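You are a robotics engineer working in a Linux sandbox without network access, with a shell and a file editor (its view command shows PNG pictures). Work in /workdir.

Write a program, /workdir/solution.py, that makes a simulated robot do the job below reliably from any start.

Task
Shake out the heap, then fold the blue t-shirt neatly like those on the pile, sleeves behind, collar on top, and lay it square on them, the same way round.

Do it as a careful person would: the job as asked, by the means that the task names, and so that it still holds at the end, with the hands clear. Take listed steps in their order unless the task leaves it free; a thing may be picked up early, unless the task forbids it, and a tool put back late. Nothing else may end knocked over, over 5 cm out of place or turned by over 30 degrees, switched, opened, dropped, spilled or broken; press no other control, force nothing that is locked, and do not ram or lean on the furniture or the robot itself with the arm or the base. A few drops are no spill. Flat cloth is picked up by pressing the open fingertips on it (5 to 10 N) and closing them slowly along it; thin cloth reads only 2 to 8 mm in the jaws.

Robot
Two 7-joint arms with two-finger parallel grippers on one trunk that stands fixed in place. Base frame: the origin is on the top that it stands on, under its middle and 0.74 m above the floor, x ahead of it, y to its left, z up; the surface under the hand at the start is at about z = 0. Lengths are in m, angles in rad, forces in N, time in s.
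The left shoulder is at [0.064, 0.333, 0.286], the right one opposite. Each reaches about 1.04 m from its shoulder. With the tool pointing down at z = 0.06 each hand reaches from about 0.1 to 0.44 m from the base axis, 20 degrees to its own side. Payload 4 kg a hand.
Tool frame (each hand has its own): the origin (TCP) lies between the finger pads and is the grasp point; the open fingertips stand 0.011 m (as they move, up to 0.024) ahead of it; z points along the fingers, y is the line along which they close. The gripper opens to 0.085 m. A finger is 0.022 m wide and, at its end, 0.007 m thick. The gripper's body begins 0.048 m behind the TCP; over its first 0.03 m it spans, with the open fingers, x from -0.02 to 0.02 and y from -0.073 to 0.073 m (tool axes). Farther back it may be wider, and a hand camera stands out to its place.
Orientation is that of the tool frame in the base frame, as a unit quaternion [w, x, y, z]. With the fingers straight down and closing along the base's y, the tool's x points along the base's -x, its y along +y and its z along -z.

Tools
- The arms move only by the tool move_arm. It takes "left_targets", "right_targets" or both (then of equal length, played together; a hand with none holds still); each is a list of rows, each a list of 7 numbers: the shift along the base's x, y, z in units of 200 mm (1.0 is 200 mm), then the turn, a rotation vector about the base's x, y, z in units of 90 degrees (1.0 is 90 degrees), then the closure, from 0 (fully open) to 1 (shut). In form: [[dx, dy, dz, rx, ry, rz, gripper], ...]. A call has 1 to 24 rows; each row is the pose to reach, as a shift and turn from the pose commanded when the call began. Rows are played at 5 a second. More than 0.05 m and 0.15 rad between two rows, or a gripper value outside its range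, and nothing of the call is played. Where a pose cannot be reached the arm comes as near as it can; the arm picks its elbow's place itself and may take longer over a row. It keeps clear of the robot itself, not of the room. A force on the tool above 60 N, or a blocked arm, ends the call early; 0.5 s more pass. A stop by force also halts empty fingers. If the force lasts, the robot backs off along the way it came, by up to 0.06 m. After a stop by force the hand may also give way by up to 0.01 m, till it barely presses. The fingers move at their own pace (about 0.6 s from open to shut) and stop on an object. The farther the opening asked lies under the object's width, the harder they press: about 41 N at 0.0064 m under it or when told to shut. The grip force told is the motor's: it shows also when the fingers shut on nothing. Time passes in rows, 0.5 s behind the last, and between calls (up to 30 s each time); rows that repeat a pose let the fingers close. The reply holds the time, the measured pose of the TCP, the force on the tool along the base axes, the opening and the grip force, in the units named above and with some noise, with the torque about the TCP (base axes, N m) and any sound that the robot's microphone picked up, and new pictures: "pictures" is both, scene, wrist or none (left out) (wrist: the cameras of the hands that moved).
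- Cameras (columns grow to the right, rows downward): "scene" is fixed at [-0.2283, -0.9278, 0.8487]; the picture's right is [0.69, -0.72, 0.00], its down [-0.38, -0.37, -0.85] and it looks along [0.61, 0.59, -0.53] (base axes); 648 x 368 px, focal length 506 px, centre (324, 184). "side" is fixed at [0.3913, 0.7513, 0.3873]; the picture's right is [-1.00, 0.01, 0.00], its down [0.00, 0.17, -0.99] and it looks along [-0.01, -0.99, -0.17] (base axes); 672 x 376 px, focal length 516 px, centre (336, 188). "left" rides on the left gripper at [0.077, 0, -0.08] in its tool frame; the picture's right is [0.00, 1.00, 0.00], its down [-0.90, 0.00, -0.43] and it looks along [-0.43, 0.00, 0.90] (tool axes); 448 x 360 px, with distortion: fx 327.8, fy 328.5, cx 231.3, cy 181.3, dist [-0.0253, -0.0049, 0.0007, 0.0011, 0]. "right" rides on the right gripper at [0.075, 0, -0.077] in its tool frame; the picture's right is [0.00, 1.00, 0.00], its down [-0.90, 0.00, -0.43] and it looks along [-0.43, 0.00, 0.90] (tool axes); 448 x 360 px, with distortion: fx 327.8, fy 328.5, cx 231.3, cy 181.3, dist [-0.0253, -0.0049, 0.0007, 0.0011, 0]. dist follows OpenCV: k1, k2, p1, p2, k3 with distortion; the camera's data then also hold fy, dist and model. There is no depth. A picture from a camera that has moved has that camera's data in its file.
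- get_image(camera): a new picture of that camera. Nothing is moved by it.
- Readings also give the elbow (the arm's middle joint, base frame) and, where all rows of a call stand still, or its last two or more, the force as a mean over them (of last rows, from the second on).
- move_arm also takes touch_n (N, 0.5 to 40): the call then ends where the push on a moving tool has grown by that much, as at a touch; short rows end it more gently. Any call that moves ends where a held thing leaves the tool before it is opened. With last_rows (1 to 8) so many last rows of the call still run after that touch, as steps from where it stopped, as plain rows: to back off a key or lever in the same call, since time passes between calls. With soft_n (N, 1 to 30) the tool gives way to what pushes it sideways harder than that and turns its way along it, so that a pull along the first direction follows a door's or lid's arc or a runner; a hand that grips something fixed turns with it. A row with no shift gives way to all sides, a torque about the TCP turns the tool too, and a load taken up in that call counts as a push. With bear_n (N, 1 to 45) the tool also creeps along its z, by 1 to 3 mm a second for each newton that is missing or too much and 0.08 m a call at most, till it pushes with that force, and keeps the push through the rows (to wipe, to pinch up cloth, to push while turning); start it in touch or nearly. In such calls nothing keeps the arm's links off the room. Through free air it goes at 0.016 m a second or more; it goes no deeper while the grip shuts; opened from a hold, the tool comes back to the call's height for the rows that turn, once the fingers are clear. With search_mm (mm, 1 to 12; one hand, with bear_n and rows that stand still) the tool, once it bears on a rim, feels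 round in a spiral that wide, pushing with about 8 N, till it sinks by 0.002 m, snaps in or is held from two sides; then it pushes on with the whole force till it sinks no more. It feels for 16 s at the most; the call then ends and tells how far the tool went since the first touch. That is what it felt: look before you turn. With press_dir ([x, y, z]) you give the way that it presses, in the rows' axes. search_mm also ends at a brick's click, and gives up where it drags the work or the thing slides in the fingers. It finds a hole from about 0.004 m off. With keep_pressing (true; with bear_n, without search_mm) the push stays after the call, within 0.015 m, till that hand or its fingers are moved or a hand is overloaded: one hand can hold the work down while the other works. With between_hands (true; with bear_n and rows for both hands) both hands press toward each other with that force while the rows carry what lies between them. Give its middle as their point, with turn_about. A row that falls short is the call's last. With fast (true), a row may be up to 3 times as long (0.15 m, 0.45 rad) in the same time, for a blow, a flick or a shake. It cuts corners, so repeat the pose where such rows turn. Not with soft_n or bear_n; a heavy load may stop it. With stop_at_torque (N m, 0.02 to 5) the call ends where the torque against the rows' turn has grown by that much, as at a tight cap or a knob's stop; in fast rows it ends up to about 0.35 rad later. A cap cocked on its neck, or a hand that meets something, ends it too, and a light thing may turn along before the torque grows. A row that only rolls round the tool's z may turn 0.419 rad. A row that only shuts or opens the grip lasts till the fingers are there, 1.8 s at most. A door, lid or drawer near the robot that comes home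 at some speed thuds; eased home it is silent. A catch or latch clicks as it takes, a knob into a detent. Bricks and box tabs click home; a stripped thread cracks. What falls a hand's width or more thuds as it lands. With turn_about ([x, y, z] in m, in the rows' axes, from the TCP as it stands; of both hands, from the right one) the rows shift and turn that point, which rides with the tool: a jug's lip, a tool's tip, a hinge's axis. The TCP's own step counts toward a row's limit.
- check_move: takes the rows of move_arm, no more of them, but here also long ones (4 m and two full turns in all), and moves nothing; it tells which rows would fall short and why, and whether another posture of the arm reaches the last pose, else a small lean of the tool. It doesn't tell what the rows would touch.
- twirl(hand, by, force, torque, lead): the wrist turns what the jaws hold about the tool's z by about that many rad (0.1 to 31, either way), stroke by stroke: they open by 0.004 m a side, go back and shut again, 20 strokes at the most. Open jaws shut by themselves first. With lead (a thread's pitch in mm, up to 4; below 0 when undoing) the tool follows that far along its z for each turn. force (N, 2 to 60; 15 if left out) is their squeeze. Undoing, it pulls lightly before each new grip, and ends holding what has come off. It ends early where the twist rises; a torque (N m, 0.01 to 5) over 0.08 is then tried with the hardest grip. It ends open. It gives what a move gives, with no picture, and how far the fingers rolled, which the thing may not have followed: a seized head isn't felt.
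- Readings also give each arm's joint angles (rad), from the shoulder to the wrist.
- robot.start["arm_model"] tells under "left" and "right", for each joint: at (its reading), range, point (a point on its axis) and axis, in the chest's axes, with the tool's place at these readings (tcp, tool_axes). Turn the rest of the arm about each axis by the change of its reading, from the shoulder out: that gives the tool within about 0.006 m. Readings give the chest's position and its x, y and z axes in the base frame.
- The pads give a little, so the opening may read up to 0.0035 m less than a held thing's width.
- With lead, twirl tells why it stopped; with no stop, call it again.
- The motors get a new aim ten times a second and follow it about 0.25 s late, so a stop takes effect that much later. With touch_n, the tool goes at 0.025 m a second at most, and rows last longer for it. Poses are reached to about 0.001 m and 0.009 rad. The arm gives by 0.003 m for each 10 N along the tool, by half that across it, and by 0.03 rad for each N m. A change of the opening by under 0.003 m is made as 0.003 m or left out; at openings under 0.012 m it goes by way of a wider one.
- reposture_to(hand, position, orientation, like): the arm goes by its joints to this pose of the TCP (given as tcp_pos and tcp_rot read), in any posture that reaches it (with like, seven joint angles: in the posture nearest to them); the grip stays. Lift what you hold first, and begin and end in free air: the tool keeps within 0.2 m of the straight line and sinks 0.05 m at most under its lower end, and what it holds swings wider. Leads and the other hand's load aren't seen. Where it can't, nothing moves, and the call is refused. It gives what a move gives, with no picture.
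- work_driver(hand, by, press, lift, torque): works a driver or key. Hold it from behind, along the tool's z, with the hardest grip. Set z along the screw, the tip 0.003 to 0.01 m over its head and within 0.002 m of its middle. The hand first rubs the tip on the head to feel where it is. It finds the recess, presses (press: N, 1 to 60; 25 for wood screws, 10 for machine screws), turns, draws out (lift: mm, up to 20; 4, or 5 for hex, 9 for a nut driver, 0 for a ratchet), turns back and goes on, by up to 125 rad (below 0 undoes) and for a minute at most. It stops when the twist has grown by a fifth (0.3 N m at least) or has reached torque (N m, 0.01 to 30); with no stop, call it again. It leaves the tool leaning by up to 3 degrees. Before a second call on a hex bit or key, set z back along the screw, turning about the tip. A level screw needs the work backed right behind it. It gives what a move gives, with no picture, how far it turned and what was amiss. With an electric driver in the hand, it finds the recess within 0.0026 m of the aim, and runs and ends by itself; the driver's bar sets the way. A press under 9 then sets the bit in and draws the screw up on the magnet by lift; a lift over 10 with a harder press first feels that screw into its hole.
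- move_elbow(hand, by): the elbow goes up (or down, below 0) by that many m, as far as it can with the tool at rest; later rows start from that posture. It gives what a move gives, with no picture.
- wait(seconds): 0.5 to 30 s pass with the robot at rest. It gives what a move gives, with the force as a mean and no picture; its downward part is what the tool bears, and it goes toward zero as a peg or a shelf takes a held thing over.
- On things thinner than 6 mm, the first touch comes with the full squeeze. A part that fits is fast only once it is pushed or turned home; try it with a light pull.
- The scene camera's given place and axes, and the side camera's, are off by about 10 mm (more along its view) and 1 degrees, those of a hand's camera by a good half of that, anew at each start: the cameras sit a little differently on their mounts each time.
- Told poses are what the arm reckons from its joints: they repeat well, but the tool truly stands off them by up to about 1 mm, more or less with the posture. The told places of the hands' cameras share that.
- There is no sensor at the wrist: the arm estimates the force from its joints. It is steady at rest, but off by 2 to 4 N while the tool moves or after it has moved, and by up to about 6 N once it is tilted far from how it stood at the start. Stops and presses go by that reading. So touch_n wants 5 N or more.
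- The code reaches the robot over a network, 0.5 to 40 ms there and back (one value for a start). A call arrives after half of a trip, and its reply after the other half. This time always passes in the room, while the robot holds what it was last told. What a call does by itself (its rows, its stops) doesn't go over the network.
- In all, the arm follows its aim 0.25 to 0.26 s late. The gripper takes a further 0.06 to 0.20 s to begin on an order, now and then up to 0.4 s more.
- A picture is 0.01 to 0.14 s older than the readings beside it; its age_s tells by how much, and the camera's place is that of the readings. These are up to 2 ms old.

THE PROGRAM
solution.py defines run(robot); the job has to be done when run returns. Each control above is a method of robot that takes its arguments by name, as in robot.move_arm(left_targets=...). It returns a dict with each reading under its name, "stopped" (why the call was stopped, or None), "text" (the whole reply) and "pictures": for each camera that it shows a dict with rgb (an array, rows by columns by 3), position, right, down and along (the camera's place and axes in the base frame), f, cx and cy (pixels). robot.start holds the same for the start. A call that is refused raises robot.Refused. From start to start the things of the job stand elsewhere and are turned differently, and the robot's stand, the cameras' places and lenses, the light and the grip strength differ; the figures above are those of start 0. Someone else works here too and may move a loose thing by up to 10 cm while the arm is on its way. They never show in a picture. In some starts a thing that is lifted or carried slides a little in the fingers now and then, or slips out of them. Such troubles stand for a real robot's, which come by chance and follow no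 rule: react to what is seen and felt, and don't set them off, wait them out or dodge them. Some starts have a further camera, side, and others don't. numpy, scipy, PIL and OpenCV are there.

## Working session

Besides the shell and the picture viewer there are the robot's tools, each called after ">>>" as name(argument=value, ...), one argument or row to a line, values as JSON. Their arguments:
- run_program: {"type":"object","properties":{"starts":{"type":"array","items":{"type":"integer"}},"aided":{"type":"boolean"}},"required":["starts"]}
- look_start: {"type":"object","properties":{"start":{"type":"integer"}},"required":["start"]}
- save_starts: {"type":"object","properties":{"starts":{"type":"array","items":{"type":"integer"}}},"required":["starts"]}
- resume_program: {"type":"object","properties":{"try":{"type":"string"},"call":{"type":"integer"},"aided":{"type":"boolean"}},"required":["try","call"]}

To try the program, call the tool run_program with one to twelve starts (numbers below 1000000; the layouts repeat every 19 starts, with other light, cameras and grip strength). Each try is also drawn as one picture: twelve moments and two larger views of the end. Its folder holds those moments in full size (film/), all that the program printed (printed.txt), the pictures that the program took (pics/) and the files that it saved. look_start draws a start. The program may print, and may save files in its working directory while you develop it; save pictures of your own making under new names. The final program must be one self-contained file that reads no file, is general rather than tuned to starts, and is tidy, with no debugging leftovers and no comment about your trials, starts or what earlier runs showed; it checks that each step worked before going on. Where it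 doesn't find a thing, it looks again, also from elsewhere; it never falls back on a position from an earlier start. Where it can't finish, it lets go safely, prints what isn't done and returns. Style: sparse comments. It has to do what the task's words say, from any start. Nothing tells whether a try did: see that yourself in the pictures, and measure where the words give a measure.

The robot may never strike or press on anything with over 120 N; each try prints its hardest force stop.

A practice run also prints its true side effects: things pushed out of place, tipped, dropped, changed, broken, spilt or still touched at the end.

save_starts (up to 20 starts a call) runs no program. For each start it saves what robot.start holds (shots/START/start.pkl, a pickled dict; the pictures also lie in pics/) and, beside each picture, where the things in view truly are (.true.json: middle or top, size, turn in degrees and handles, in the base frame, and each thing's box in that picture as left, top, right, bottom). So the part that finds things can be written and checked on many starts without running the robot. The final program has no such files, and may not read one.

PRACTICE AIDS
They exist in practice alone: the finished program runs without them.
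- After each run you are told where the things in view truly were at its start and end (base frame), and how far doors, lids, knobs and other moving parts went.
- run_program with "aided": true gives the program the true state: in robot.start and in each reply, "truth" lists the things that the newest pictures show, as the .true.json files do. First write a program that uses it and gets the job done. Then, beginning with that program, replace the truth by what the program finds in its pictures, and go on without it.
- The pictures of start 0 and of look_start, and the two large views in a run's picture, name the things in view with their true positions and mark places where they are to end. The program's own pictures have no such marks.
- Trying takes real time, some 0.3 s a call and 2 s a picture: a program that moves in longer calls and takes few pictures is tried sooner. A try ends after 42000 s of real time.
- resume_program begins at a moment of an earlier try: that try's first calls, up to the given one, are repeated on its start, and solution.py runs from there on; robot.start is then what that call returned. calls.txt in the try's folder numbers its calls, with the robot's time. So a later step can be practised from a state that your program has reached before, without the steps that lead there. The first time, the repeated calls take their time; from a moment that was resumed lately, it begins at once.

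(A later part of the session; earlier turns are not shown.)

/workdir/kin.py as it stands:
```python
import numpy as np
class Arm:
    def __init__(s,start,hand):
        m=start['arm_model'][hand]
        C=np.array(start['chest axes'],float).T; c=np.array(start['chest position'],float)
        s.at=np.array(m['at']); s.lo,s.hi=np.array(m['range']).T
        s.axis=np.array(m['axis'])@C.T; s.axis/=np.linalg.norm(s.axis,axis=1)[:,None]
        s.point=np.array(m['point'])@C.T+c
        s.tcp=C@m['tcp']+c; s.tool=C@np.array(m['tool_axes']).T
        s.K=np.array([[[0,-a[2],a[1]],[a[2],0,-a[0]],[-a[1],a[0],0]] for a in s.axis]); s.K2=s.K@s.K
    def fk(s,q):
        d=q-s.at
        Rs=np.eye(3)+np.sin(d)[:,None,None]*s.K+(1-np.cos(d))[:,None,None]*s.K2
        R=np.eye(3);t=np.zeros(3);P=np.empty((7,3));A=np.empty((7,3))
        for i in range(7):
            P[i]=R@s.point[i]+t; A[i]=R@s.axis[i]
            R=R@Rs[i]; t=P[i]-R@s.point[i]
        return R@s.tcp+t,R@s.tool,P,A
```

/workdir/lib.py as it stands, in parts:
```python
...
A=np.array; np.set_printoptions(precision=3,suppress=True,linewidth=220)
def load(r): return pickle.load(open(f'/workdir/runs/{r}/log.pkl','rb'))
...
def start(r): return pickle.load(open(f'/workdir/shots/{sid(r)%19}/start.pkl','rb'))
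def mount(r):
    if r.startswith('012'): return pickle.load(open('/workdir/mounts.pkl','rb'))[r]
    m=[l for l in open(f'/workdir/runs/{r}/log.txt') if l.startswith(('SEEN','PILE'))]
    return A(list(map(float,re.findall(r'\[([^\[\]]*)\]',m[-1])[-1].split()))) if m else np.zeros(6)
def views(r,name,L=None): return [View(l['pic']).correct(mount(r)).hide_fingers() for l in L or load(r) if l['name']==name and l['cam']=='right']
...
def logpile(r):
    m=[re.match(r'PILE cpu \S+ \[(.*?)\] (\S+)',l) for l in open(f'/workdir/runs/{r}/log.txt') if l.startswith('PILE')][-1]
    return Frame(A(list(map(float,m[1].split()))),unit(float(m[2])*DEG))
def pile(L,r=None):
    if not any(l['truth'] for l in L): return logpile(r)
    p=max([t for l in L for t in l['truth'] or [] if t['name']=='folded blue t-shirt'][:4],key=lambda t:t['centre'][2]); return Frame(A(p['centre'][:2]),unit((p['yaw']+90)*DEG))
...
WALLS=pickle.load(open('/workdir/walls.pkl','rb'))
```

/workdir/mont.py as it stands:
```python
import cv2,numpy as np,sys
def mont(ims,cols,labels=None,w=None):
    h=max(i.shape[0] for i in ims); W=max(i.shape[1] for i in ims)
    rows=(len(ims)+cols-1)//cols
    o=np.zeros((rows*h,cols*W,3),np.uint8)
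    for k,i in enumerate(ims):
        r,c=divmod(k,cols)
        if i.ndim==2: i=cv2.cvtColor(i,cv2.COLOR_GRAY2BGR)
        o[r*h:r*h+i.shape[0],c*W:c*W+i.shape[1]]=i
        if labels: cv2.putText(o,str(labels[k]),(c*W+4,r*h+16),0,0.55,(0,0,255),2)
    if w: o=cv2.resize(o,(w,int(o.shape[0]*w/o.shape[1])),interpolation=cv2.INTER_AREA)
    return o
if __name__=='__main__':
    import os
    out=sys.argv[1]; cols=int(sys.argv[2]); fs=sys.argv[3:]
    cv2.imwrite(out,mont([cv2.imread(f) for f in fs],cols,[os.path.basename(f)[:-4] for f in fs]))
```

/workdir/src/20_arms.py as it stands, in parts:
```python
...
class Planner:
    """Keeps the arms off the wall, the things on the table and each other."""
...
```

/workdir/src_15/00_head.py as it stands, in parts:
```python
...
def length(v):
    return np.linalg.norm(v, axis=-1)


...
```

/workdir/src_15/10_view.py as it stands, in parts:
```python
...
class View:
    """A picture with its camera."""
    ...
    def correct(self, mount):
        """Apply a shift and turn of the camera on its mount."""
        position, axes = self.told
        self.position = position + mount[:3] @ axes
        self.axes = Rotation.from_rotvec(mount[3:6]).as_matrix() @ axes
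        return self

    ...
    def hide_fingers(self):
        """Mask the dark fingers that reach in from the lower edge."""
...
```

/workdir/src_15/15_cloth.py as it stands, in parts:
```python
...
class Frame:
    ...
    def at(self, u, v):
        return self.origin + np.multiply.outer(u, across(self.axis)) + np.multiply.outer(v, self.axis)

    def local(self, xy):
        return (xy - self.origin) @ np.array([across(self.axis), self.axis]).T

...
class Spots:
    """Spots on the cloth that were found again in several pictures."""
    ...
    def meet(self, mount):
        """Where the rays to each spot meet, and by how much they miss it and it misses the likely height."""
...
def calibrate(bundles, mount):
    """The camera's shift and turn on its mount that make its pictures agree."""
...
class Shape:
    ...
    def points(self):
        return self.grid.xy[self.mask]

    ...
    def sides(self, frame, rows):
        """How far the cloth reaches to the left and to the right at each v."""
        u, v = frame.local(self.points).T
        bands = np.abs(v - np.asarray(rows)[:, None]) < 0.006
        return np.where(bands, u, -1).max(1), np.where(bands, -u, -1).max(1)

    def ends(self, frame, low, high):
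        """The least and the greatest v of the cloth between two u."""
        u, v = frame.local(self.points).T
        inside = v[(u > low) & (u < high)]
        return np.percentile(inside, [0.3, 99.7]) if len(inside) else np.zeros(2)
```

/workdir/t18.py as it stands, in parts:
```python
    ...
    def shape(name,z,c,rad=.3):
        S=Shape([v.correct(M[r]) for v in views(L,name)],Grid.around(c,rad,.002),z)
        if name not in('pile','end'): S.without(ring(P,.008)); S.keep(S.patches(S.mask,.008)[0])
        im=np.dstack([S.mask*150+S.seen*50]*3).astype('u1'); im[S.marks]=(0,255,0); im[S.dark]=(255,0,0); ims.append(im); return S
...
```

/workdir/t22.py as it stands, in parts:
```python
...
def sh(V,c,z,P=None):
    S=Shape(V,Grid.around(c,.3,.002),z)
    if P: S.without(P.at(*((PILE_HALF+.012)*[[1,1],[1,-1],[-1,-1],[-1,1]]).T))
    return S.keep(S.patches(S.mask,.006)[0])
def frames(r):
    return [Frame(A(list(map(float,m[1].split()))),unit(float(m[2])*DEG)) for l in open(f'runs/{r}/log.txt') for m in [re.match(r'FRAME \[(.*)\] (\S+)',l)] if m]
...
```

View /workdir/v/a.png

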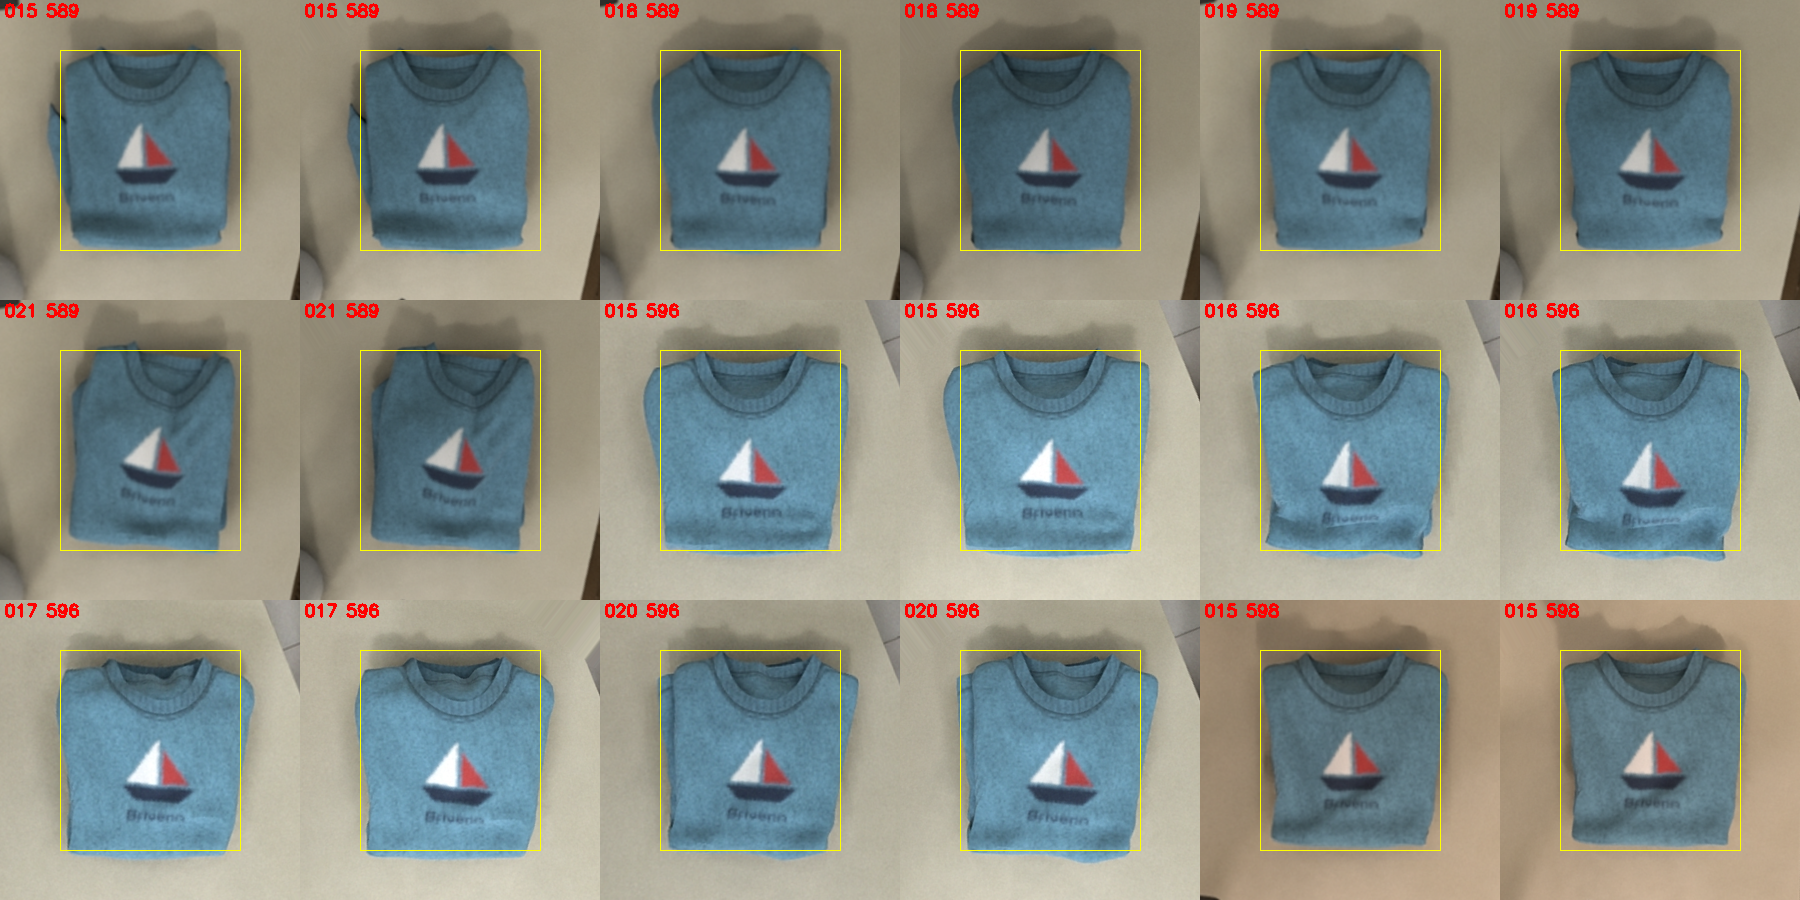

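```bash
cd /workdir; cat t22.py; python3 t22.py $(ls runs | grep -E '^01[45]') 2>&1 | cut -c1-230; cat fake.py; ls shots/6 shots/6/pics
```

```text
from lib import *
np.set_printoptions(precision=0)
def sh(V,c,z,P=None):
    S=Shape(V,Grid.around(c,.3,.002),z)
    if P: S.without(P.at(*((PILE_HALF+.012)*[[1,1],[1,-1],[-1,-1],[-1,1]]).T))
    return S.keep(S.patches(S.mask,.006)[0])
def frames(r):
    return [Frame(A(list(map(float,m[1].split()))),unit(float(m[2])*DEG)) for l in open(f'runs/{r}/log.txt') for m in [re.match(r'FRAME \[(.*)\] (\S+)',l)] if m]
if __name__=='__main__':
  for r in sys.argv[1:]:
    L=load(r); P=pile(L,r); F=frames(r); rows=A([.02,.1,.186,.27,.33])
    if len(F)<3: continue
    print(r)
    for name,f in(('side0',F[1]),('side1',F[2])):
        S=sh(views(r,name,L),f.at(0,.19),.01,P); l,rr=S.sides(f,rows); print('  ',name,'L',l*1e3,'R',rr*1e3,'W',(l+rr)*1e3,'ends',S.ends(f,-.07,-.03)*1e3,S.ends(f,.03,.07)*1e3)
    V=views(r,'end',L)
    if V:
        S=sh(V,P.origin,.055); l,rr=S.sides(P,A([-.08,-.04,0,.04,.07])); print('   end   L',l*1e3,'R',rr*1e3,'W',(l+rr)*1e3,'ends',S.ends(P,-.02,.02)*1e3,S.ends(P,-.1,.1)*1e3,'print',P.local(S.print_centre(P.origin,.08))*1e3)
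014_start570
   side0 L [146. 144. 145. 201. 160.] R [62. 62. 65. 64. 62.] W [208. 207. 210. 265. 222.] ends [ -4. 381.] [ -1. 379.]
   side1 L [71. 73. 74. 73. 73.] R [74. 74. 75. 75. 73.] W [145. 148. 149. 149. 147.] ends [  4. 386.] [ -4. 382.]
   end   L [ 78.  84.  93. 101. 101.] R [80. 82. 84. 86. 84.] W [158. 166. 176. 187. 184.] ends [-103.   90.] [-103.   95.] print [  5. -13.]
014_start571
   side0 L [141. 144. 145. 194. 170.] R [63. 64. 64. 63. 59.] W [205. 208. 209. 257. 229.] ends [ -1. 380.] [  5. 377.]
   side1 L [77. 77. 76. 76. 75.] R [74. 75. 75. 74. 73.] W [151. 152. 151. 150. 147.] ends [  3. 383.] [  3. 382.]
   end   L [81. 83. 90. 91. 88.] R [82. 81. 85. 85. 84.] W [163. 164. 175. 176. 172.] ends [-102.   91.] [-101.   98.] print [-4. -7.]
014_start572
   side0 L [143. 144. 142. 194. 173.] R [66. 65. 65. 66. 68.] W [208. 210. 207. 261. 241.] ends [ -4. 381.] [  0. 377.]
   side1 L [76. 77. 75. 76. 78.] R [76. 73. 72. 74. 75.] W [151. 150. 147. 150. 153.] ends [ -1. 383.] [ -4. 380.]
   end   L [79. 82. 92. 97. 98.] R [79. 80. 82. 84. 84.] W [158. 162. 174. 181. 182.] ends [-104.   88.] [-103.   93.] print [ -1. -14.]
014_start573
   side0 L [144. 145. 147. 204. 168.] R [61. 65. 65. 65. 64.] W [205. 210. 212. 269. 231.] ends [ -3. 385.] [  6. 378.]
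   side1 L [73. 74. 72. 71. 74.] R [82. 81. 80. 81. 80.] W [155. 155. 152. 151. 153.] ends [  4. 383.] [ -5. 379.]
   end   L [76. 77. 80. 86. 84.] R [82. 86. 88. 93. 92.] W [158. 163. 168. 179. 176.] ends [-107.   83.] [-108.   88.] print [ -0. -30.]
014_start574
   side0 L [145. 143. 144. 187. 175.] R [61. 61. 62. 61. 58.] W [207. 204. 207. 248. 233.] ends [  5. 382.] [  8. 379.]
   side1 L [78. 75. 75. 75. 76.] R [72. 72. 72. 74. 71.] W [150. 147. 147. 149. 147.] ends [  6. 380.] [  7. 380.]
   end   L [77. 81. 87. 94. 86.] R [79. 81. 82. 83. 83.] W [156. 162. 169. 177. 169.] ends [-99.  85.] [-99.  92.] print [-3. -9.]
014_start577
   side0 L [147. 143. 143. 201. 173.] R [57. 62. 64. 65. 61.] W [204. 205. 207. 266. 234.] ends [  3. 378.] [  8. 378.]
   side1 L [77. 79. 77. 78. 79.] R [74. 73. 74. 74. 70.] W [151. 152. 151. 152. 148.] ends [  6. 379.] [  3. 380.]
Traceback (most recent call last):
  File "/workdir/t22.py", line 18, in <module>
    S=sh(V,P.origin,.055); l,rr=S.sides(P,A([-.08,-.04,0,.04,.07])); print('   end   L',l*1e3,'R',rr*1e3,'W',(l+rr)*1e3,'ends',S.ends(P,-.02,.02)*1e3,S.ends(P,-.1,.1)*1e3,'print',P.local(S.print_centre(P.origin,.08))*1e3)
                                                                                                                                                                                   ~~~~~~~^^^^^^^^^^^^^^^^^^^^^^^^^^^^^^
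  File "<string>", line 211, in local
TypeError: unsupported operand type(s) for -: 'NoneType' and 'float'
import sys,os,pickle,glob,json,time,numpy as np
from scipy.spatial.transform import Rotation as Rot
from kin import Arm
class Refused(Exception): pass
class Fake:
    Refused=Refused
    def __init__(s,sid):
        s.start=pickle.load(open(f'/workdir/shots/{sid%19}/start.pkl','rb')); s.t=0
        s.wall=pickle.load(open('/workdir/walls.pkl','rb'))[sid%19]
        s.start['truth']=[t for f in glob.glob(f'/workdir/shots/{sid%19}/pics/*.true.json') for j in [json.load(open(f))] for t in (j if isinstance(j,list) else j['things'])]
        s.arm={h:Arm(s.start,h) for h in('left','right')}
        s.q={h:np.array(s.start[h+'_joint angles']) for h in s.arm}
        s.cmd={h:s.arm[h].fk(s.q[h])[:2] for h in s.arm}; s.n=0; s.msg={}
    def ik(s,h,P,R,it=3):
        a=s.arm[h];q=s.q[h]
        for _ in range(it):
            p,r,pts,ax=a.fk(q)
            J=np.vstack([np.cross(ax,p-pts).T,ax.T]); e=np.r_[P-p,Rot.from_matrix(R@r.T).as_rotvec()]
            q=q+J.T@np.linalg.solve(J@J.T+1e-3*np.eye(6),e)
        s.q[h]=q
    def reply(s):
        r=dict(stopped=None,text='',time_s=s.t,pictures={})
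        for h in s.arm:
            p,R,P,A=s.arm[h].fk(s.q[h]);x,y,z,w=Rot.from_matrix(R).as_quat()
            r.update({h+'_tcp_pos':np.round(p,4).tolist(),h+'_tcp_rot':[w,x,y,z],h+'_contact_force':[0,0,0],h+'_grip_width':.005,h+'_joint angles':s.q[h].round(2).tolist(),h+'_elbow':P[3]})
        return r
    def move_arm(s,left_targets=None,right_targets=None,fast=False,**kw):
        T={h:np.array(t) for h,t in(('left',left_targets),('right',right_targets)) if t}
        n=len(next(iter(T.values()))); assert n<=24; s.n+=1
        base=dict(s.cmd)
        for i in range(n):
            for h,t in T.items():
                P=base[h][0]+t[i,:3]*.2; R=Rot.from_rotvec(t[i,3:6]*np.pi/2).as_matrix()@base[h][1]
                k=3 if fast else 1
                assert np.linalg.norm(P-s.cmd[h][0])<=.05*k+1e-6,('step',s.n,i)
                assert np.linalg.norm(Rot.from_matrix(R@s.cmd[h][1].T).as_rotvec())<=.15*k+1e-6,('turn',s.n,i)
                s.cmd[h]=P,R; s.ik(h,P,R)
                a=s.arm[h]; over=np.maximum(s.q[h]-a.hi,a.lo-s.q[h])
                if over.max()>0: key=h[0]+'j%d'%(over.argmax()+1); s.msg[key]=max(s.msg.get(key,(0,)),(round(float(over.max()),2),s.n))
                d=s.wall[1]-a.fk(s.q[h])[2][3,:2]@s.wall[0]
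                if d<.11: key=h[0]+'wall'; s.msg[key]=min(s.msg.get(key,(1,)),(round(float(d),3),s.n))
            S=[s.spheres(h) for h in s.arm]; RD=s.g['RADII']; G=(np.linalg.norm(S[0][:,None]-S[1],axis=-1)-RD-RD[:,None])[:9,:9].min()
            s.msg['gap']=min(s.msg.get('gap',(1,)),(round(float(G),3),s.n))
        s.t+=n*.2+.5
        return s.reply()
    def spheres(s,h):
        p,R,P,Ax=s.arm[h].fk(s.q[h]); sh=np.array([*P[0,:2],P[1,2]]); el,wr=P[3],P[5]
        return np.vstack([[el+k*(sh-el) for k in(.55,.25)],[el+k*(wr-el) for k in(0,.33,.66,1)],p+s.g['HAND_SPHERES'][:,:3]@R.T])
    def move_elbow(s,hand,by):
        a=s.arm[hand]; s.n+=1; s.t+=1.5
        for _ in range(40):
            p,r,pts,ax=a.fk(s.q[hand]); J=np.vstack([np.cross(ax,p-pts).T,ax.T]); nv=np.linalg.svd(J)[2][-1]
            g=(np.cross(ax,pts[3]-pts)[:3,2]@nv[:3]); s.q[hand]=s.q[hand]+nv*np.clip(g*5,-.05,.05); s.ik(hand,*s.cmd[hand],1)
        return s.reply()
    def reposture_to(s,hand,position,orientation,like):
        s.q[hand]=np.array(like,float); w,x,y,z=orientation; R=Rot.from_quat([x,y,z,w]).as_matrix()
        s.ik(hand,np.array(position),R,30); s.cmd[hand]=np.array(position),R; s.t+=2; s.n+=1; s.msg['rep']=s.msg.get('rep',0)+1
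        return s.reply()
    def setup(s,g):
        s.g=g; F=g['Frame']; T=s.start['truth']; u=g['unit']
        s.tex=pickle.load(open('/workdir/tex.pkl','rb'))
        m=s.tex['s2'][1]; m[:,:100]=False; m[:470,:148]=False
        p=max([t for t in T if t['name']=='folded blue t-shirt'] or [dict(centre=[-.14,-.38,.03],yaw=-90)],key=lambda t:t['centre'][2]); s.pile=F(np.array(p['centre'][:2]),u((p['yaw']+90)*np.pi/180))
        t=[t for t in T if t['name']=='blue t-shirt'][0]; C=np.array(t['own_corners'])[:,:2]; ax=g['direction'](np.array(t['neck'][:2])-C[:2].mean(0))
        s.state=('heap',F(np.array(t['centre'][:2]),ax))
        s.mount={}
        for h in s.arm:
            pic=s.start['pictures'][h]; p,R=s.cmd[h]; s.mount[h]=(R.T@(np.array(pic['position'])-p),np.array([pic[k] for k in('right','down','along')])@R)
        J=g['Job']
        def after(name,f):
            old=getattr(J,name)
            def new(job,*a,**k):
                f(job,*a,**k); return old(job,*a,**k)
            setattr(J,name,new)
        def laid(job,plan):
            mid=plan.paths[:,:,:2].mean(0); ax=g['direction'](mid[12]-mid[9])
            s.state=('s1',F(mid[12],ax).moved(0,-.27)) if g['DEV']['action'].startswith('s1') else ('s2',F(mid[12],-ax).moved(0,-.047))
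        after('shake',laid)
        def carried(job,plan,frames,**k):
            a=g['DEV']['action']
            if a.startswith('side'): s.state=(a[:5],s.state[1])
            if a.startswith('end'): s.state=('end',s.pile)
        after('carry',carried)
    def get_image(s,camera):
        import cv2
        s.n+=1; pic=dict(s.start['pictures'][camera]); g=s.g
        if camera in s.arm:
            p,R=s.cmd[camera]; o,A=s.mount[camera]; pic['position']=p+R@o; pic['right'],pic['down'],pic['along']=A@R.T
            v=g['View'](pic); rays=v.rays(np.indices((360,448))[::-1].transpose(1,2,0))
            hit=lambda z:(v.position+rays*((z-v.position[2])/np.minimum(rays[...,2:],-1e-3)))[...,:2]
            d=hit(0)@s.wall[0]-s.wall[1]
            im=np.where((np.abs(d)<.003)[...,None],60,np.where((d>0)[...,None],150,np.array([125,116,95]))).astype('u1')
            for name,F in sorted([('pile',s.pile),s.state],key=lambda e:s.tex[e[0]][2]):
                t,m,z=s.tex[name]; q=((F.local(hit(z))+(.3,.2))*1000).astype('f4')
                im=np.where(cv2.remap(m.astype('u1'),q,None,cv2.INTER_NEAREST)[...,None]>0,cv2.remap(t,q,None,cv2.INTER_LINEAR),im)
            pic['rgb']=im
        return dict(pictures={camera:pic})
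    def wait(s,seconds): s.t+=seconds; return s.reply()
if __name__=='__main__':
    src=open('/workdir/solution.py').read()
    for sid in map(int,sys.argv[1:]):
        d=f'/tmp/dry/{sid}'; os.makedirs(d,exist_ok=True); os.chdir(d); open('log.txt','w')
        os.environ['SID']=str(sid); g={'__name__':'__main__'}; exec(compile(src,'/workdir/solution.py','exec'),g); f=Fake(sid); f.setup(g); t=time.time()
        try: g['run'](f)
        except Exception as e:
            import traceback; print(traceback.format_exc()[-600:])
        print(sid,sid%19,'sim %.0f s cpu %.0f'%(f.t,time.time()-t),f.msg,[l.split('strain')[1].split()[0] for l in open('log.txt') if l.startswith('PLAN')],flush=True)
shots/6:
pics
start.pkl

shots/6/pics:
000_left.json
000_left.png
000_left.true.json
000_right.json
000_right.png
000_right.true.json
000_scene.json
000_scene.png
000_scene.true.json
000_side.json
000_side.png
000_side.true.json
```

```bash
cd /workdir; python3 - <<'E'
import cv2,glob,numpy as np
fs=sorted(glob.glob('shots/6/pics/*.png')); print(fs)
ims=[cv2.imread(f) for f in fs]
H=max(i.shape[0] for i in ims)
ims=[np.pad(i,((0,H-i.shape[0]),(0,0),(0,0))) for i in ims]
cv2.imwrite('v/a.png',np.hstack(ims))
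E
cat shots/6/pics/*scene.true.json | cut -c1-2500
```

```text
['shots/6/pics/000_left.png', 'shots/6/pics/000_right.png', 'shots/6/pics/000_scene.png', 'shots/6/pics/000_side.png']
{"time_s": 0.0, "things": [{"name": "blue t-shirt", "centre": [0.19, -0.191, 0.034], "corners": [[0.251, -0.284, 0.006], [0.295, -0.163, 0.002], [0.17, -0.071, 0.01], [0.096, -0.227, 0.004]], "top_z": 0.121, "own_corners": [[0.094, -0.186, 0.002], [0.177, -0.227, 0.001], [0.248, -0.271, 0.001], [0.175, -0.087, 0.001]], "lies_open": 0.23, "neck": [0.294, -0.17, 0.009], "box": [366, 197, 425, 246]}, {"name": "label feeder", "centre": [-0.034, 0.52, 0.038], "size": [0.12, 0.118, 0.075], "yaw": -90.0, "tilt": 0, "foot_top_z": [0.0, 0.075], "box": [164, 239, 211, 280]}]}
```

View /workdir/v/a.png

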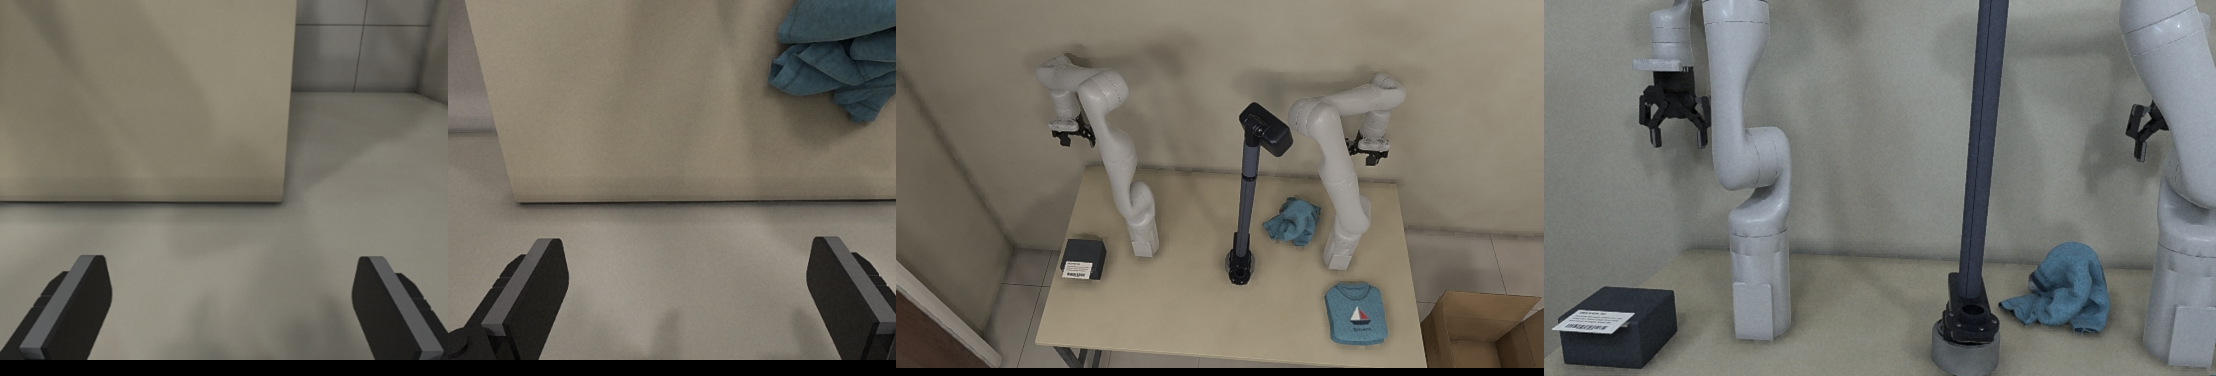

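```bash
cd /workdir; python3 t22.py $(ls runs | grep -E '^015') 2>&1 | cut -c1-200; diff <(grep -A2 '^FOLDS' src_15/40_tracks.py) <(grep -A2 '^FOLDS' src/40_tracks.py); python3 -c "
from lib import *
S=start('x_start6'); print(A(S['arm_model']['right']['range']), Planner(S).arms['right'].base, Planner(S).arms['right'].hand,S['right_joint angles'])
for k in range(19):
    S=start('x_start%d'%k); p=Planner(S); print(k,p.arms['left'].base,p.arms['right'].base,WALLS[k])
"
```

```text
015_start589
   side0 L [145. 144. 145. 192. 168.] R [60. 61. 62. 62. 63.] W [205. 205. 207. 255. 231.] ends [ 10. 380.] [ 12. 379.]
   side1 L [67. 67. 68. 71. 74.] R [65. 70. 75. 76. 76.] W [132. 137. 143. 147. 151.] ends [ 12. 381.] [ 12. 382.]
   end   L [ 79.  90. 101. 101.  85.] R [73. 76. 78. 79. 75.] W [152. 166. 180. 179. 160.] ends [-102.   93.] [-101.   97.] print [ 7. -4.]
015_start590
   side0 L [144. 144. 143. 201. 160.] R [54. 55. 56. 57. 55.] W [198. 199. 198. 258. 216.] ends [  2. 379.] [ 10. 379.]
   side1 L [71. 71. 72. 73. 75.] R [64. 64. 64. 66. 66.] W [135. 135. 136. 139. 140.] ends [  6. 379.] [  4. 381.]
   end   L [75. 78. 80. 86. 86.] R [76. 81. 85. 89. 90.] W [151. 158. 165. 175. 176.] ends [-100.   94.] [-99.  98.] print [-7. -7.]
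015_start592
   side0 L [145. 146. 145. 202. 159.] R [56. 58. 61. 62. 63.] W [201. 204. 205. 264. 222.] ends [  5. 380.] [ 13. 379.]
   side1 L [66. 68. 69. 72. 74.] R [72. 72. 74. 78. 80.] W [138. 140. 143. 150. 154.] ends [  6. 379.] [  7. 380.]
   end   L [78. 78. 86. 91. 89.] R [ 74.  83.  91. 100.  96.] W [152. 161. 177. 191. 185.] ends [-101.   84.] [-100.   90.] print [  1. -14.]
015_start593
   side0 L [144. 143. 146. 190. 160.] R [67. 69. 69. 70. 71.] W [211. 212. 215. 260. 231.] ends [-10. 381.] [ -6. 379.]
   side1 L [75. 78. 79. 80. 80.] R [80. 78. 78. 81. 79.] W [156. 156. 157. 161. 160.] ends [ -5. 384.] [ -8. 381.]
   end   L [80. 83. 91. 99. 99.] R [85. 87. 88. 90. 90.] W [165. 170. 179. 189. 189.] ends [-102.   84.] [-104.   92.] print [ -2. -15.]
015_start596
   side0 L [144. 145. 148. 193. 171.] R [69. 69. 68. 69. 69.] W [213. 213. 216. 262. 239.] ends [-10. 379.] [-10. 379.]
   side1 L [79. 80. 81. 81. 79.] R [75. 76. 76. 78. 73.] W [155. 156. 158. 159. 152.] ends [ -5. 380.] [-15. 380.]
   end   L [ 89.  93. 101. 109. 105.] R [79. 85. 91. 96. 95.] W [168. 178. 192. 205. 201.] ends [-107.   87.] [-106.   93.] print [  2. -19.]
015_start597
   side0 L [144. 144. 146. 198. 170.] R [69. 67. 66. 65. 62.] W [213. 211. 212. 264. 232.] ends [ -1. 382.] [  5. 378.]
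   side1 L [74. 74. 75. 76. 77.] R [72. 72. 74. 76. 75.] W [146. 146. 148. 152. 152.] ends [ -3. 379.] [ -4. 381.]
   end   L [78. 80. 87. 93. 96.] R [81. 83. 87. 89. 87.] W [159. 163. 174. 182. 183.] ends [-108.   83.] [-107.   91.] print [  3. -18.]
015_start598
   side0 L [144. 143. 144. 203. 165.] R [58. 60. 59. 61. 60.] W [202. 202. 204. 263. 225.] ends [  5. 380.] [ 10. 379.]
   side1 L [71. 74. 74. 73. 75.] R [79. 73. 72. 74. 72.] W [150. 147. 146. 147. 147.] ends [  9. 379.] [  3. 377.]
   end   L [79. 75. 79. 83. 87.] R [78. 84. 91. 95. 96.] W [157. 159. 170. 178. 182.] ends [-99.  84.] [-98.  90.] print [ -1. -10.]
015_start601
   side0 L [143. 144. 145. 206. 161.] R [64. 65. 66. 64. 62.] W [207. 209. 211. 270. 223.] ends [  5. 381.] [  8. 378.]
   side1 L [76. 77. 75. 76. 76.] R [75. 76. 78. 77. 74.] W [151. 152. 153. 152. 150.] ends [  5. 383.] [  4. 380.]
   end   L [79. 79. 85. 89. 85.] R [76. 83. 85. 91. 87.] W [156. 161. 170. 180. 172.] ends [-99.  94.] [-98.  99.] print [-1. -6.]
015_start604
   side0 L [139. 143. 144. 185. 167.] R [62. 63. 62. 62. 60.] W [200. 206. 206. 247. 226.] ends [  5. 381.] [  9. 381.]
   side1 L [77. 76. 76. 76. 80.] R [71. 71. 72. 74. 72.] W [148. 146. 148. 150. 152.] ends [  5. 381.] [  4. 383.]
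   end   L [ 81.  88.  96. 104. 105.] R [78. 80. 86. 88. 86.] W [159. 168. 182. 192. 191.] ends [-103.   95.] [-102.   99.] print [-1. -6.]
015_start605
   side0 L [144. 144. 146. 197. 165.] R [60. 63. 62. 62. 60.] W [204. 207. 208. 259. 225.] ends [ -3. 380.] [  5. 380.]
   side1 L [73. 73. 73. 74. 76.] R [68. 70. 69. 72. 73.] W [141. 143. 143. 146. 149.] ends [  1. 382.] [  2. 383.]
   end   L [74. 75. 77. 79. 77.] R [75. 82. 88. 95. 94.] W [149. 157. 165. 174. 171.] ends [-95.  91.] [-94.  96.] print [-7. -4.]
015_start606
   side0 L [147. 144. 144. 191. 163.] R [60. 61. 62. 65. 65.] W [206. 205. 206. 256. 228.] ends [  8. 382.] [ 12. 379.]
   side1 L [68. 69. 71. 71. 72.] R [74. 76. 78. 79. 78.] W [141. 146. 148. 150. 150.] ends [ 10. 381.] [  9. 382.]
   end   L [72. 75. 83. 88. 86.] R [81. 83. 89. 88. 85.] W [153. 158. 173. 175. 171.] ends [-96.  92.] [-98.  96.] print [-0. -3.]
015_start607
   side0 L [145. 144. 146. 202. 169.] R [66. 65. 65. 65. 65.] W [211. 208. 211. 267. 234.] ends [ -4. 381.] [ -6. 379.]
   side1 L [72. 79. 78. 79. 78.] R [77. 74. 73. 74. 72.] W [149. 152. 151. 154. 151.] ends [ -0. 380.] [-10. 379.]
   end   L [ 84.  91. 101. 111. 110.] R [ 81.  86.  96. 100.  95.] W [165. 177. 197. 212. 205.] ends [-107.   93.] [-106.   96.] print [  3. -20.]
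3c3
< HALFWAY, HALF_GRIP, HALF_PINCH, SHOULDER_LINE = 0.186, 0.056, 0.05, 0.333
---
> HALFWAY, HALF_GRIP, HALF_PINCH, SHOULDER_LINE = 0.186, 0.048, 0.05, 0.333
[[-3.054  3.054]
 [-2.199  2.199]
 [-3.054  3.054]
 [ 0.035  2.531]
 [-3.054  3.054]
 [-2.042  2.042]
 [-3.054  3.054]] [ 0.06 -0.33] 0.3095000323101812 [-1.648, -0.429, -0.955, 2.119, -0.361, 1.3, -2.304]
0 [0.06 0.33] [ 0.06 -0.33] (array([ 1.   , -0.009]), np.float64(0.648))
1 [0.06 0.33] [ 0.06 -0.33] (array([0.707, 0.707]), np.float64(0.438))
2 [0.06 0.33] [ 0.06 -0.33] (array([0.695, 0.719]), np.float64(0.438))
3 [0.06 0.33] [ 0.06 -0.33] (array([1.   , 0.009]), np.float64(0.648))
4 [0.06 0.33] [ 0.06 -0.33] (array([0.707, 0.707]), np.float64(0.453))
5 [0.06 0.33] [ 0.06 -0.33] (array([0.719, 0.695]), np.float64(0.447))
6 [0.06 0.33] [ 0.06 -0.33] (array([ 1.   , -0.009]), np.float64(0.396))
7 [0.06 0.33] [ 0.06 -0.33] (array([0.713, 0.701]), np.float64(0.447))
8 [0.06 0.33] [ 0.06 -0.33] (array([0.707, 0.707]), np.float64(0.441))
9 [0.06 0.33] [ 0.06 -0.33] (array([0.701, 0.713]), np.float64(0.45))
10 [0.06 0.33] [ 0.06 -0.33] (array([0.707, 0.707]), np.float64(0.453))
11 [0.06 0.33] [ 0.06 -0.33] (array([0.695, 0.719]), np.float64(0.45))
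12 [0.06 0.33] [ 0.06 -0.33] (array([0.682, 0.731]), np.float64(0.432))
13 [0.06 0.33] [ 0.06 -0.33] (array([0.701, 0.713]), np.float64(0.441))
14 [0.06 0.33] [ 0.06 -0.33] (array([0.713, 0.701]), np.float64(0.453))
15 [0.06 0.33] [ 0.06 -0.33] (array([1., 0.]), np.float64(0.636))
16 [0.06 0.33] [ 0.06 -0.33] (array([0.707, 0.707]), np.float64(0.447))
17 [0.06 0.33] [ 0.06 -0.33] (array([0.695, 0.719]), np.float64(0.435))
18 [0.06 0.33] [ 0.06 -0.33] (array([1.   , 0.026]), np.float64(0.639))
```

```bash
cd /workdir; cat > t36.py <<'E'
from lib import *
from t22 import sh,frames
np.set_printoptions(precision=0)
for r in sys.argv[1:]:
    L=load(r); P=pile(L,r); F=frames(r)
    if len(F)<3: continue
    names=[l['name'] for l in L if l['name'].startswith('s2')]
    nm=names[-1]
    S=sh(views(r,nm,L),F[0].at(0,.19),.005,P); l,rr=S.sides(F[0],A([.03,.1,.17]))
    out=[r[9:],'W',(l+rr)*1e3,'ends',S.ends(F[0],-.1,.1)*1e3,S.ends(F[0],-.02,.02)*1e3]
    T=[t for l in L if l['name']==nm for t in l['truth'] or [] if t['name']=='blue t-shirt']
    if T:
        C=A(T[0]['own_corners'])[:,:2]; n=A(T[0]['neck'])[:2]
        out+=['true hemW %.0f sleeves %.0f neck-hem %.0f'%(1e3*length(C[0]-C[1]),1e3*length(C[2]-C[3]),1e3*length(n-C[:2].mean(0))),(F[0].local(C)*1e3).round().astype(int).tolist()]
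        p=[t for l in L for t in l['truth'] or [] if t['name']=='folded blue t-shirt'][:4]; out+=[max(p,key=lambda t:t['centre'][2])['size']]
    print(*out)
E
python3 t36.py $(ls runs | grep -E '^01[45]') 2>&1 | cut -c1-230
```

```text
570 W [292. 294. 294.] ends [ -5. 376.] [ -5. 373.]
571 W [290. 290. 293.] ends [  5. 377.] [  7. 374.]
572 W [289. 294. 294.] ends [  9. 376.] [  9. 373.]
573 W [292. 295. 294.] ends [  0. 376.] [  1. 373.]
574 W [284. 286. 289.] ends [  4. 377.] [  3. 373.]
577 W [275. 279. 287.] ends [  9. 379.] [ 11. 374.]
579 W [290. 292. 290.] ends [  5. 377.] [  6. 374.]
582 W [286. 288. 292.] ends [  4. 378.] [  5. 374.]
585 W [286. 289. 291.] ends [  5. 376.] [  6. 372.]
586 W [289. 290. 293.] ends [  1. 376.] [  1. 373.]
587 W [289. 291. 294.] ends [ -0. 376.] [  1. 372.]
588 W [286. 286. 287.] ends [  4. 376.] [  4. 373.]
589 W [284. 285. 286.] ends [ 12. 377.] [ 13. 373.] true hemW 287 sleeves 318 neck-hem 367 [[148, 3], [-139, 19], [-169, 274], [149, 282]] [0.18, 0.199, 0.02]
590 W [287. 288. 289.] ends [  6. 376.] [ 10. 372.] true hemW 271 sleeves 361 neck-hem 371 [[142, 0], [-129, 11], [-195, 295], [165, 269]] [0.18, 0.199, 0.02]
592 W [281. 284. 286.] ends [ 10. 377.] [ 10. 374.] true hemW 286 sleeves 305 neck-hem 373 [[144, 5], [-142, 6], [-149, 277], [157, 269]] [0.18, 0.199, 0.02]
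593 W [293. 294. 297.] ends [-11. 376.] [ -9. 372.] true hemW 289 sleeves 306 neck-hem 378 [[145, -7], [-144, -8], [-156, 271], [150, 273]] [0.18, 0.199, 0.02]
596 W [297. 302. 303.] ends [ -0. 376.] [ -1. 372.] true hemW 288 sleeves 323 neck-hem 362 [[147, 10], [-141, 7], [-164, 269], [159, 272]] [0.18, 0.199, 0.02]
597 W [292. 296. 296.] ends [ 12. 377.] [ 13. 373.] true hemW 286 sleeves 319 neck-hem 361 [[148, 7], [-138, 17], [-150, 278], [169, 279]] [0.18, 0.199, 0.02]
598 W [281. 283. 286.] ends [ 13. 378.] [ 15. 374.] true hemW 274 sleeves 301 neck-hem 375 [[150, 1], [-124, 9], [-149, 277], [151, 275]] [0.18, 0.199, 0.02]
601 W [290. 290. 292.] ends [ 15. 376.] [ 17. 373.] true hemW 274 sleeves 310 neck-hem 356 [[145, 14], [-128, 25], [-152, 271], [159, 265]] [0.18, 0.199, 0.02]
604 W [285. 287. 289.] ends [  7. 377.] [  8. 372.] true hemW 284 sleeves 306 neck-hem 367 [[137, 14], [-147, 2], [-146, 276], [160, 272]] [0.18, 0.199, 0.02]
605 W [286. 286. 292.] ends [  6. 377.] [  8. 373.] true hemW 289 sleeves 305 neck-hem 378 [[142, -6], [-147, -2], [-156, 273], [148, 271]] [0.18, 0.199, 0.02]
606 W [283. 286. 285.] ends [  7. 377.] [  8. 374.] true hemW 294 sleeves 308 neck-hem 376 [[147, 3], [-147, 5], [-144, 284], [164, 268]] [0.18, 0.199, 0.02]
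607 W [296. 294. 300.] ends [ -3. 376.] [ -1. 373.] true hemW 284 sleeves 311 neck-hem 375 [[143, -12], [-141, 0], [-146, 271], [165, 273]] [0.18, 0.199, 0.02]
```

```bash
cd /workdir; cat > t37.py <<'E'
from lib import *
from t22 import sh,frames
import os
def bundles(r):
    f='/tmp/bund_%s.pkl'%r
    if os.path.exists(f): return pickle.load(open(f,'rb'))
    L=load(r); P=logpile(r); out=[]
    raw=lambda name:[View(l['pic']).hide_fingers() for l in L if l['name']==name and l['cam']=='right']
    out.append(('pile',Spots(raw('pile')[:3],P.origin,.036,.03,.035)))
    m=calibrate([out[0][1]],np.zeros(6))
    for nm in dict.fromkeys(l['name'] for l in L if l['name'].startswith(('s1','s2'))):
        V=[v.correct(m) for v in raw(nm)[:2]]
        if len(V)<2: continue
        c=[t for l in L if l['name']==nm for t in l['truth'] or [] if t['name']=='blue t-shirt']
        if c: c=A(c[0]['centre'][:2])
        else: c=sh(V,A([.3,-.05]),.005,P).points.mean(0)
        s=Spots(V,c,.009,.006,.015)
        if len(s.found)>=10: out.append((nm,s)); m=calibrate([b for _,b in out],m)
    pickle.dump(out,open(f,'wb')); return out
def cal(B,prior,doubt,z=.009):
    for n,s in B[1:]: s.trust=.0012/doubt; s.z=z
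    def misses(trial):
        parts=[np.arcsinh(s.meet(trial)[1]/.0012)/np.sqrt(len(s.found)+10) for _,s in B]
        return np.concatenate(parts+[trial/prior])
    return optimize.least_squares(misses,np.zeros(6),x_scale=.005,max_nfev=60).x
if __name__=='__main__':
  for r in sys.argv[1:]:
    B=bundles(r); L=load(r); P=logpile(r); F=frames(r)
    nm=[l['name'] for l in L if l['name'].startswith('s2')][-1]
    print(r[9:],[(n,len(s.found)) for n,s in B],'log',mount(r)*1e3)
    for prior,doubt in(([.005]*3+[.01]*3,.006),([.006,.006,.015]+[.01]*3,.003),([.006,.006,.03]+[.01]*3,.002)):
        m=cal(B,A(prior),doubt)
        V=[View(l['pic']).correct(m).hide_fingers() for l in L if l['name']==nm and l['cam']=='right']
        S=sh(V,F[0].at(0,.19),.005,P); l,rr=S.sides(F[0],A([.06,.1,.14,.17]))
        print('    m',(m*1e3).round(1),'W %.0f'%((l+rr).mean()*1e3),'z',[round(np.median(s.meet(m)[0][:,2])*1e3,1) for _,s in B],'rms',[round(float(np.median(np.abs(s.meet(m)[1][:-len(s.found)])))*1e3,2) for _,s in B])
E
python3 t37.py $(ls runs | grep -E '^015') 2>&1 | sed 's/np.float64//g' | cut -c1-230
```

```text
589 [('pile', 42), ('s1', 47), ('s2', 46)] log [-3. -2. -0. -9.  3.  0.]
    m [-3. -2. -0. -9.  3.  0.] W 286 z [(37.4), (14.5), (8.6)] rms [0.09, 0.17, 0.05]
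    m [-3. -2. -1. -9.  3.  0.] W 286 z [(37.0), (10.5), (8.8)] rms [0.09, 0.15, 0.06]
    m [-3. -2. -4. -9.  3.  0.] W 288 z [(37.3), (9.7), (8.9)] rms [0.09, 0.15, 0.06]
590 [('pile', 41), ('s2', 44)] log [-4. -3. -0. -3. -6. -1.]
    m [-4. -3. -0. -3. -6. -1.] W 288 z [(37.7), (2.3)] rms [0.18, 0.2]
    m [-4. -4. -2. -1. -6. -1.] W 290 z [(38.0), (6.8)] rms [0.16, 0.31]
    m [-4. -3. -6. -1. -6. -1.] W 292 z [(38.5), (8.0)] rms [0.17, 0.34]
592 [('pile', 46), ('s1', 44), ('s2', 44)] log [-0.  1.  0.  5. -3. -0.]
    m [-0.  1.  0.  5. -3. -0.] W 284 z [(35.1), (9.7), (6.8)] rms [0.15, 0.14, 0.17]
    m [-0.  1. -0.  5. -4. -0.] W 284 z [(35.3), (9.2), (8.2)] rms [0.15, 0.15, 0.23]
    m [-0.  1. -0.  6. -4. -0.] W 284 z [(35.4), (9.1), (8.6)] rms [0.15, 0.15, 0.25]
593 [('pile', 43), ('s1', 46), ('s2', 47)] log [-2. -3. -0. -3.  3.  0.]
    m [-2. -3. -0. -4.  3.  0.] W 296 z [(39.1), (9.3), (9.4)] rms [0.1, 0.21, 0.1]
    m [-2. -3. -0. -3.  2.  0.] W 296 z [(38.6), (9.1), (9.2)] rms [0.09, 0.28, 0.09]
    m [-2. -3. -1. -3.  2.  0.] W 296 z [(38.8), (9.1), (9.1)] rms [0.09, 0.3, 0.1]
596 [('pile', 47), ('s1', 45), ('s2', 43), ('s2_2', 48)] log [ 3. -0.  0. -7.  1.  0.]
    m [ 3. -0.  0. -7.  0. -0.] W 301 z [(35.1), (7.6), (10.6), (3.6)] rms [0.19, 0.19, 0.18, 0.21]
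    m [ 3. -1.  2. -7.  1. -0.] W 300 z [(35.3), (8.6), (9.7), (7.1)] rms [0.18, 0.29, 0.24, 0.32]
    m [ 3. -1.  8. -7.  1. -0.] W 297 z [(35.0), (8.8), (9.4), (8.1)] rms [0.16, 0.31, 0.25, 0.35]
597 [('pile', 42), ('s1', 47), ('s2', 46)] log [-2.  3.  0. 14.  2.  0.]
    m [-2.  3.  0. 14.  2.  0.] W 296 z [(39.4), (8.6), (6.7)] rms [0.08, 0.12, 0.15]
    m [-2.  3.  2. 14.  2.  0.] W 295 z [(39.4), (8.9), (8.2)] rms [0.09, 0.18, 0.15]
    m [-2.  3.  7. 14.  2.  0.] W 293 z [(39.1), (8.9), (8.6)] rms [0.1, 0.2, 0.15]
598 [('pile', 42), ('s1', 45), ('s2', 46)] log [ 2. -2. -0.  2. -9. -1.]
    m [ 2. -2. -0.  1. -8. -1.] W 285 z [(36.8), (8.8), (7.0)] rms [0.12, 0.3, 0.25]
    m [ 2. -2. -1.  2. -8. -1.] W 285 z [(36.9), (9.0), (8.3)] rms [0.13, 0.44, 0.27]
    m [ 2. -2. -2.  2. -8. -1.] W 285 z [(37.1), (9.0), (8.7)] rms [0.13, 0.46, 0.28]
601 [('pile', 45), ('s1', 46), ('s2', 37)] log [-1. -0.  0. -4. -2. -0.]
    m [-2. -0.  0. -4. -2. -0.] W 292 z [(36.4), (14.6), (12.2)] rms [0.09, 0.25, 0.3]
    m [-2. -0.  1. -5. -2. -0.] W 291 z [(36.2), (11.0), (10.1)] rms [0.09, 0.27, 0.19]
    m [-2. -0.  4. -5. -2. -0.] W 290 z [(36.1), (10.0), (9.6)] rms [0.09, 0.27, 0.16]
604 [('pile', 45), ('s1', 44), ('s2', 39)] log [-2.  4.  0.  0. -3. -1.]
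    m [-2.  4.  0.  0. -3. -1.] W 288 z [(36.5), (13.3), (9.3)] rms [0.11, 0.18, 0.09]
    m [-2.  4.  3. -1. -3. -0.] W 286 z [(36.2), (10.4), (9.0)] rms [0.1, 0.21, 0.1]
    m [-2.  3.  9. -1. -3. -0.] W 283 z [(35.7), (9.7), (9.0)] rms [0.11, 0.21, 0.11]
605 [('pile', 40), ('s1', 46), ('s2', 40)] log [ 1.  0.  0.  4. -2. -0.]
    m [ 1.  0.  0.  4. -1. -0.] W 288 z [(40.5), (11.0), (8.6)] rms [0.19, 0.25, 0.18]
    m [ 1.  0.  1.  4. -1. -0.] W 288 z [(40.6), (9.8), (8.9)] rms [0.19, 0.38, 0.18]
    m [ 1.  0.  3.  4. -1. -0.] W 287 z [(40.5), (9.4), (9.0)] rms [0.19, 0.41, 0.17]
606 [('pile', 40), ('s1_2', 38), ('s1_3', 43), ('s2', 44), ('s1_4', 49), ('s2_2', 45)] log [ 4. -0.  0.  9. -4. -0.]
    m [ 4. -0.  0.  9. -4. -0.] W 285 z [(39.1), (8.3), (7.6), (9.2), (7.0), (5.0)] rms [0.2, 0.21, 0.07, 0.24, 0.1, 0.12]
    m [ 4. -1.  0.  9. -4. -0.] W 285 z [(39.0), (8.8), (8.6), (9.1), (8.5), (7.5)] rms [0.21, 0.21, 0.07, 0.22, 0.1, 0.23]
    m [ 4. -1.  1.  9. -4. -0.] W 284 z [(39.0), (8.9), (8.8), (9.1), (8.8), (8.3)] rms [0.21, 0.22, 0.08, 0.22, 0.1, 0.27]
607 [('pile', 40), ('s1', 47), ('s2', 47)] log [-2.  0.  0.  1. -1. -0.]
    m [-1.  0.  0.  1. -0. -0.] W 296 z [(38.6), (5.4), (5.7)] rms [0.13, 0.18, 0.11]
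    m [-2. -0.  2.  2. -0. -0.] W 296 z [(38.5), (7.7), (7.9)] rms [0.13, 0.19, 0.16]
    m [-1. -0.  5.  2. -0. -0.] W 294 z [(38.1), (8.4), (8.5)] rms [0.11, 0.25, 0.18]
```

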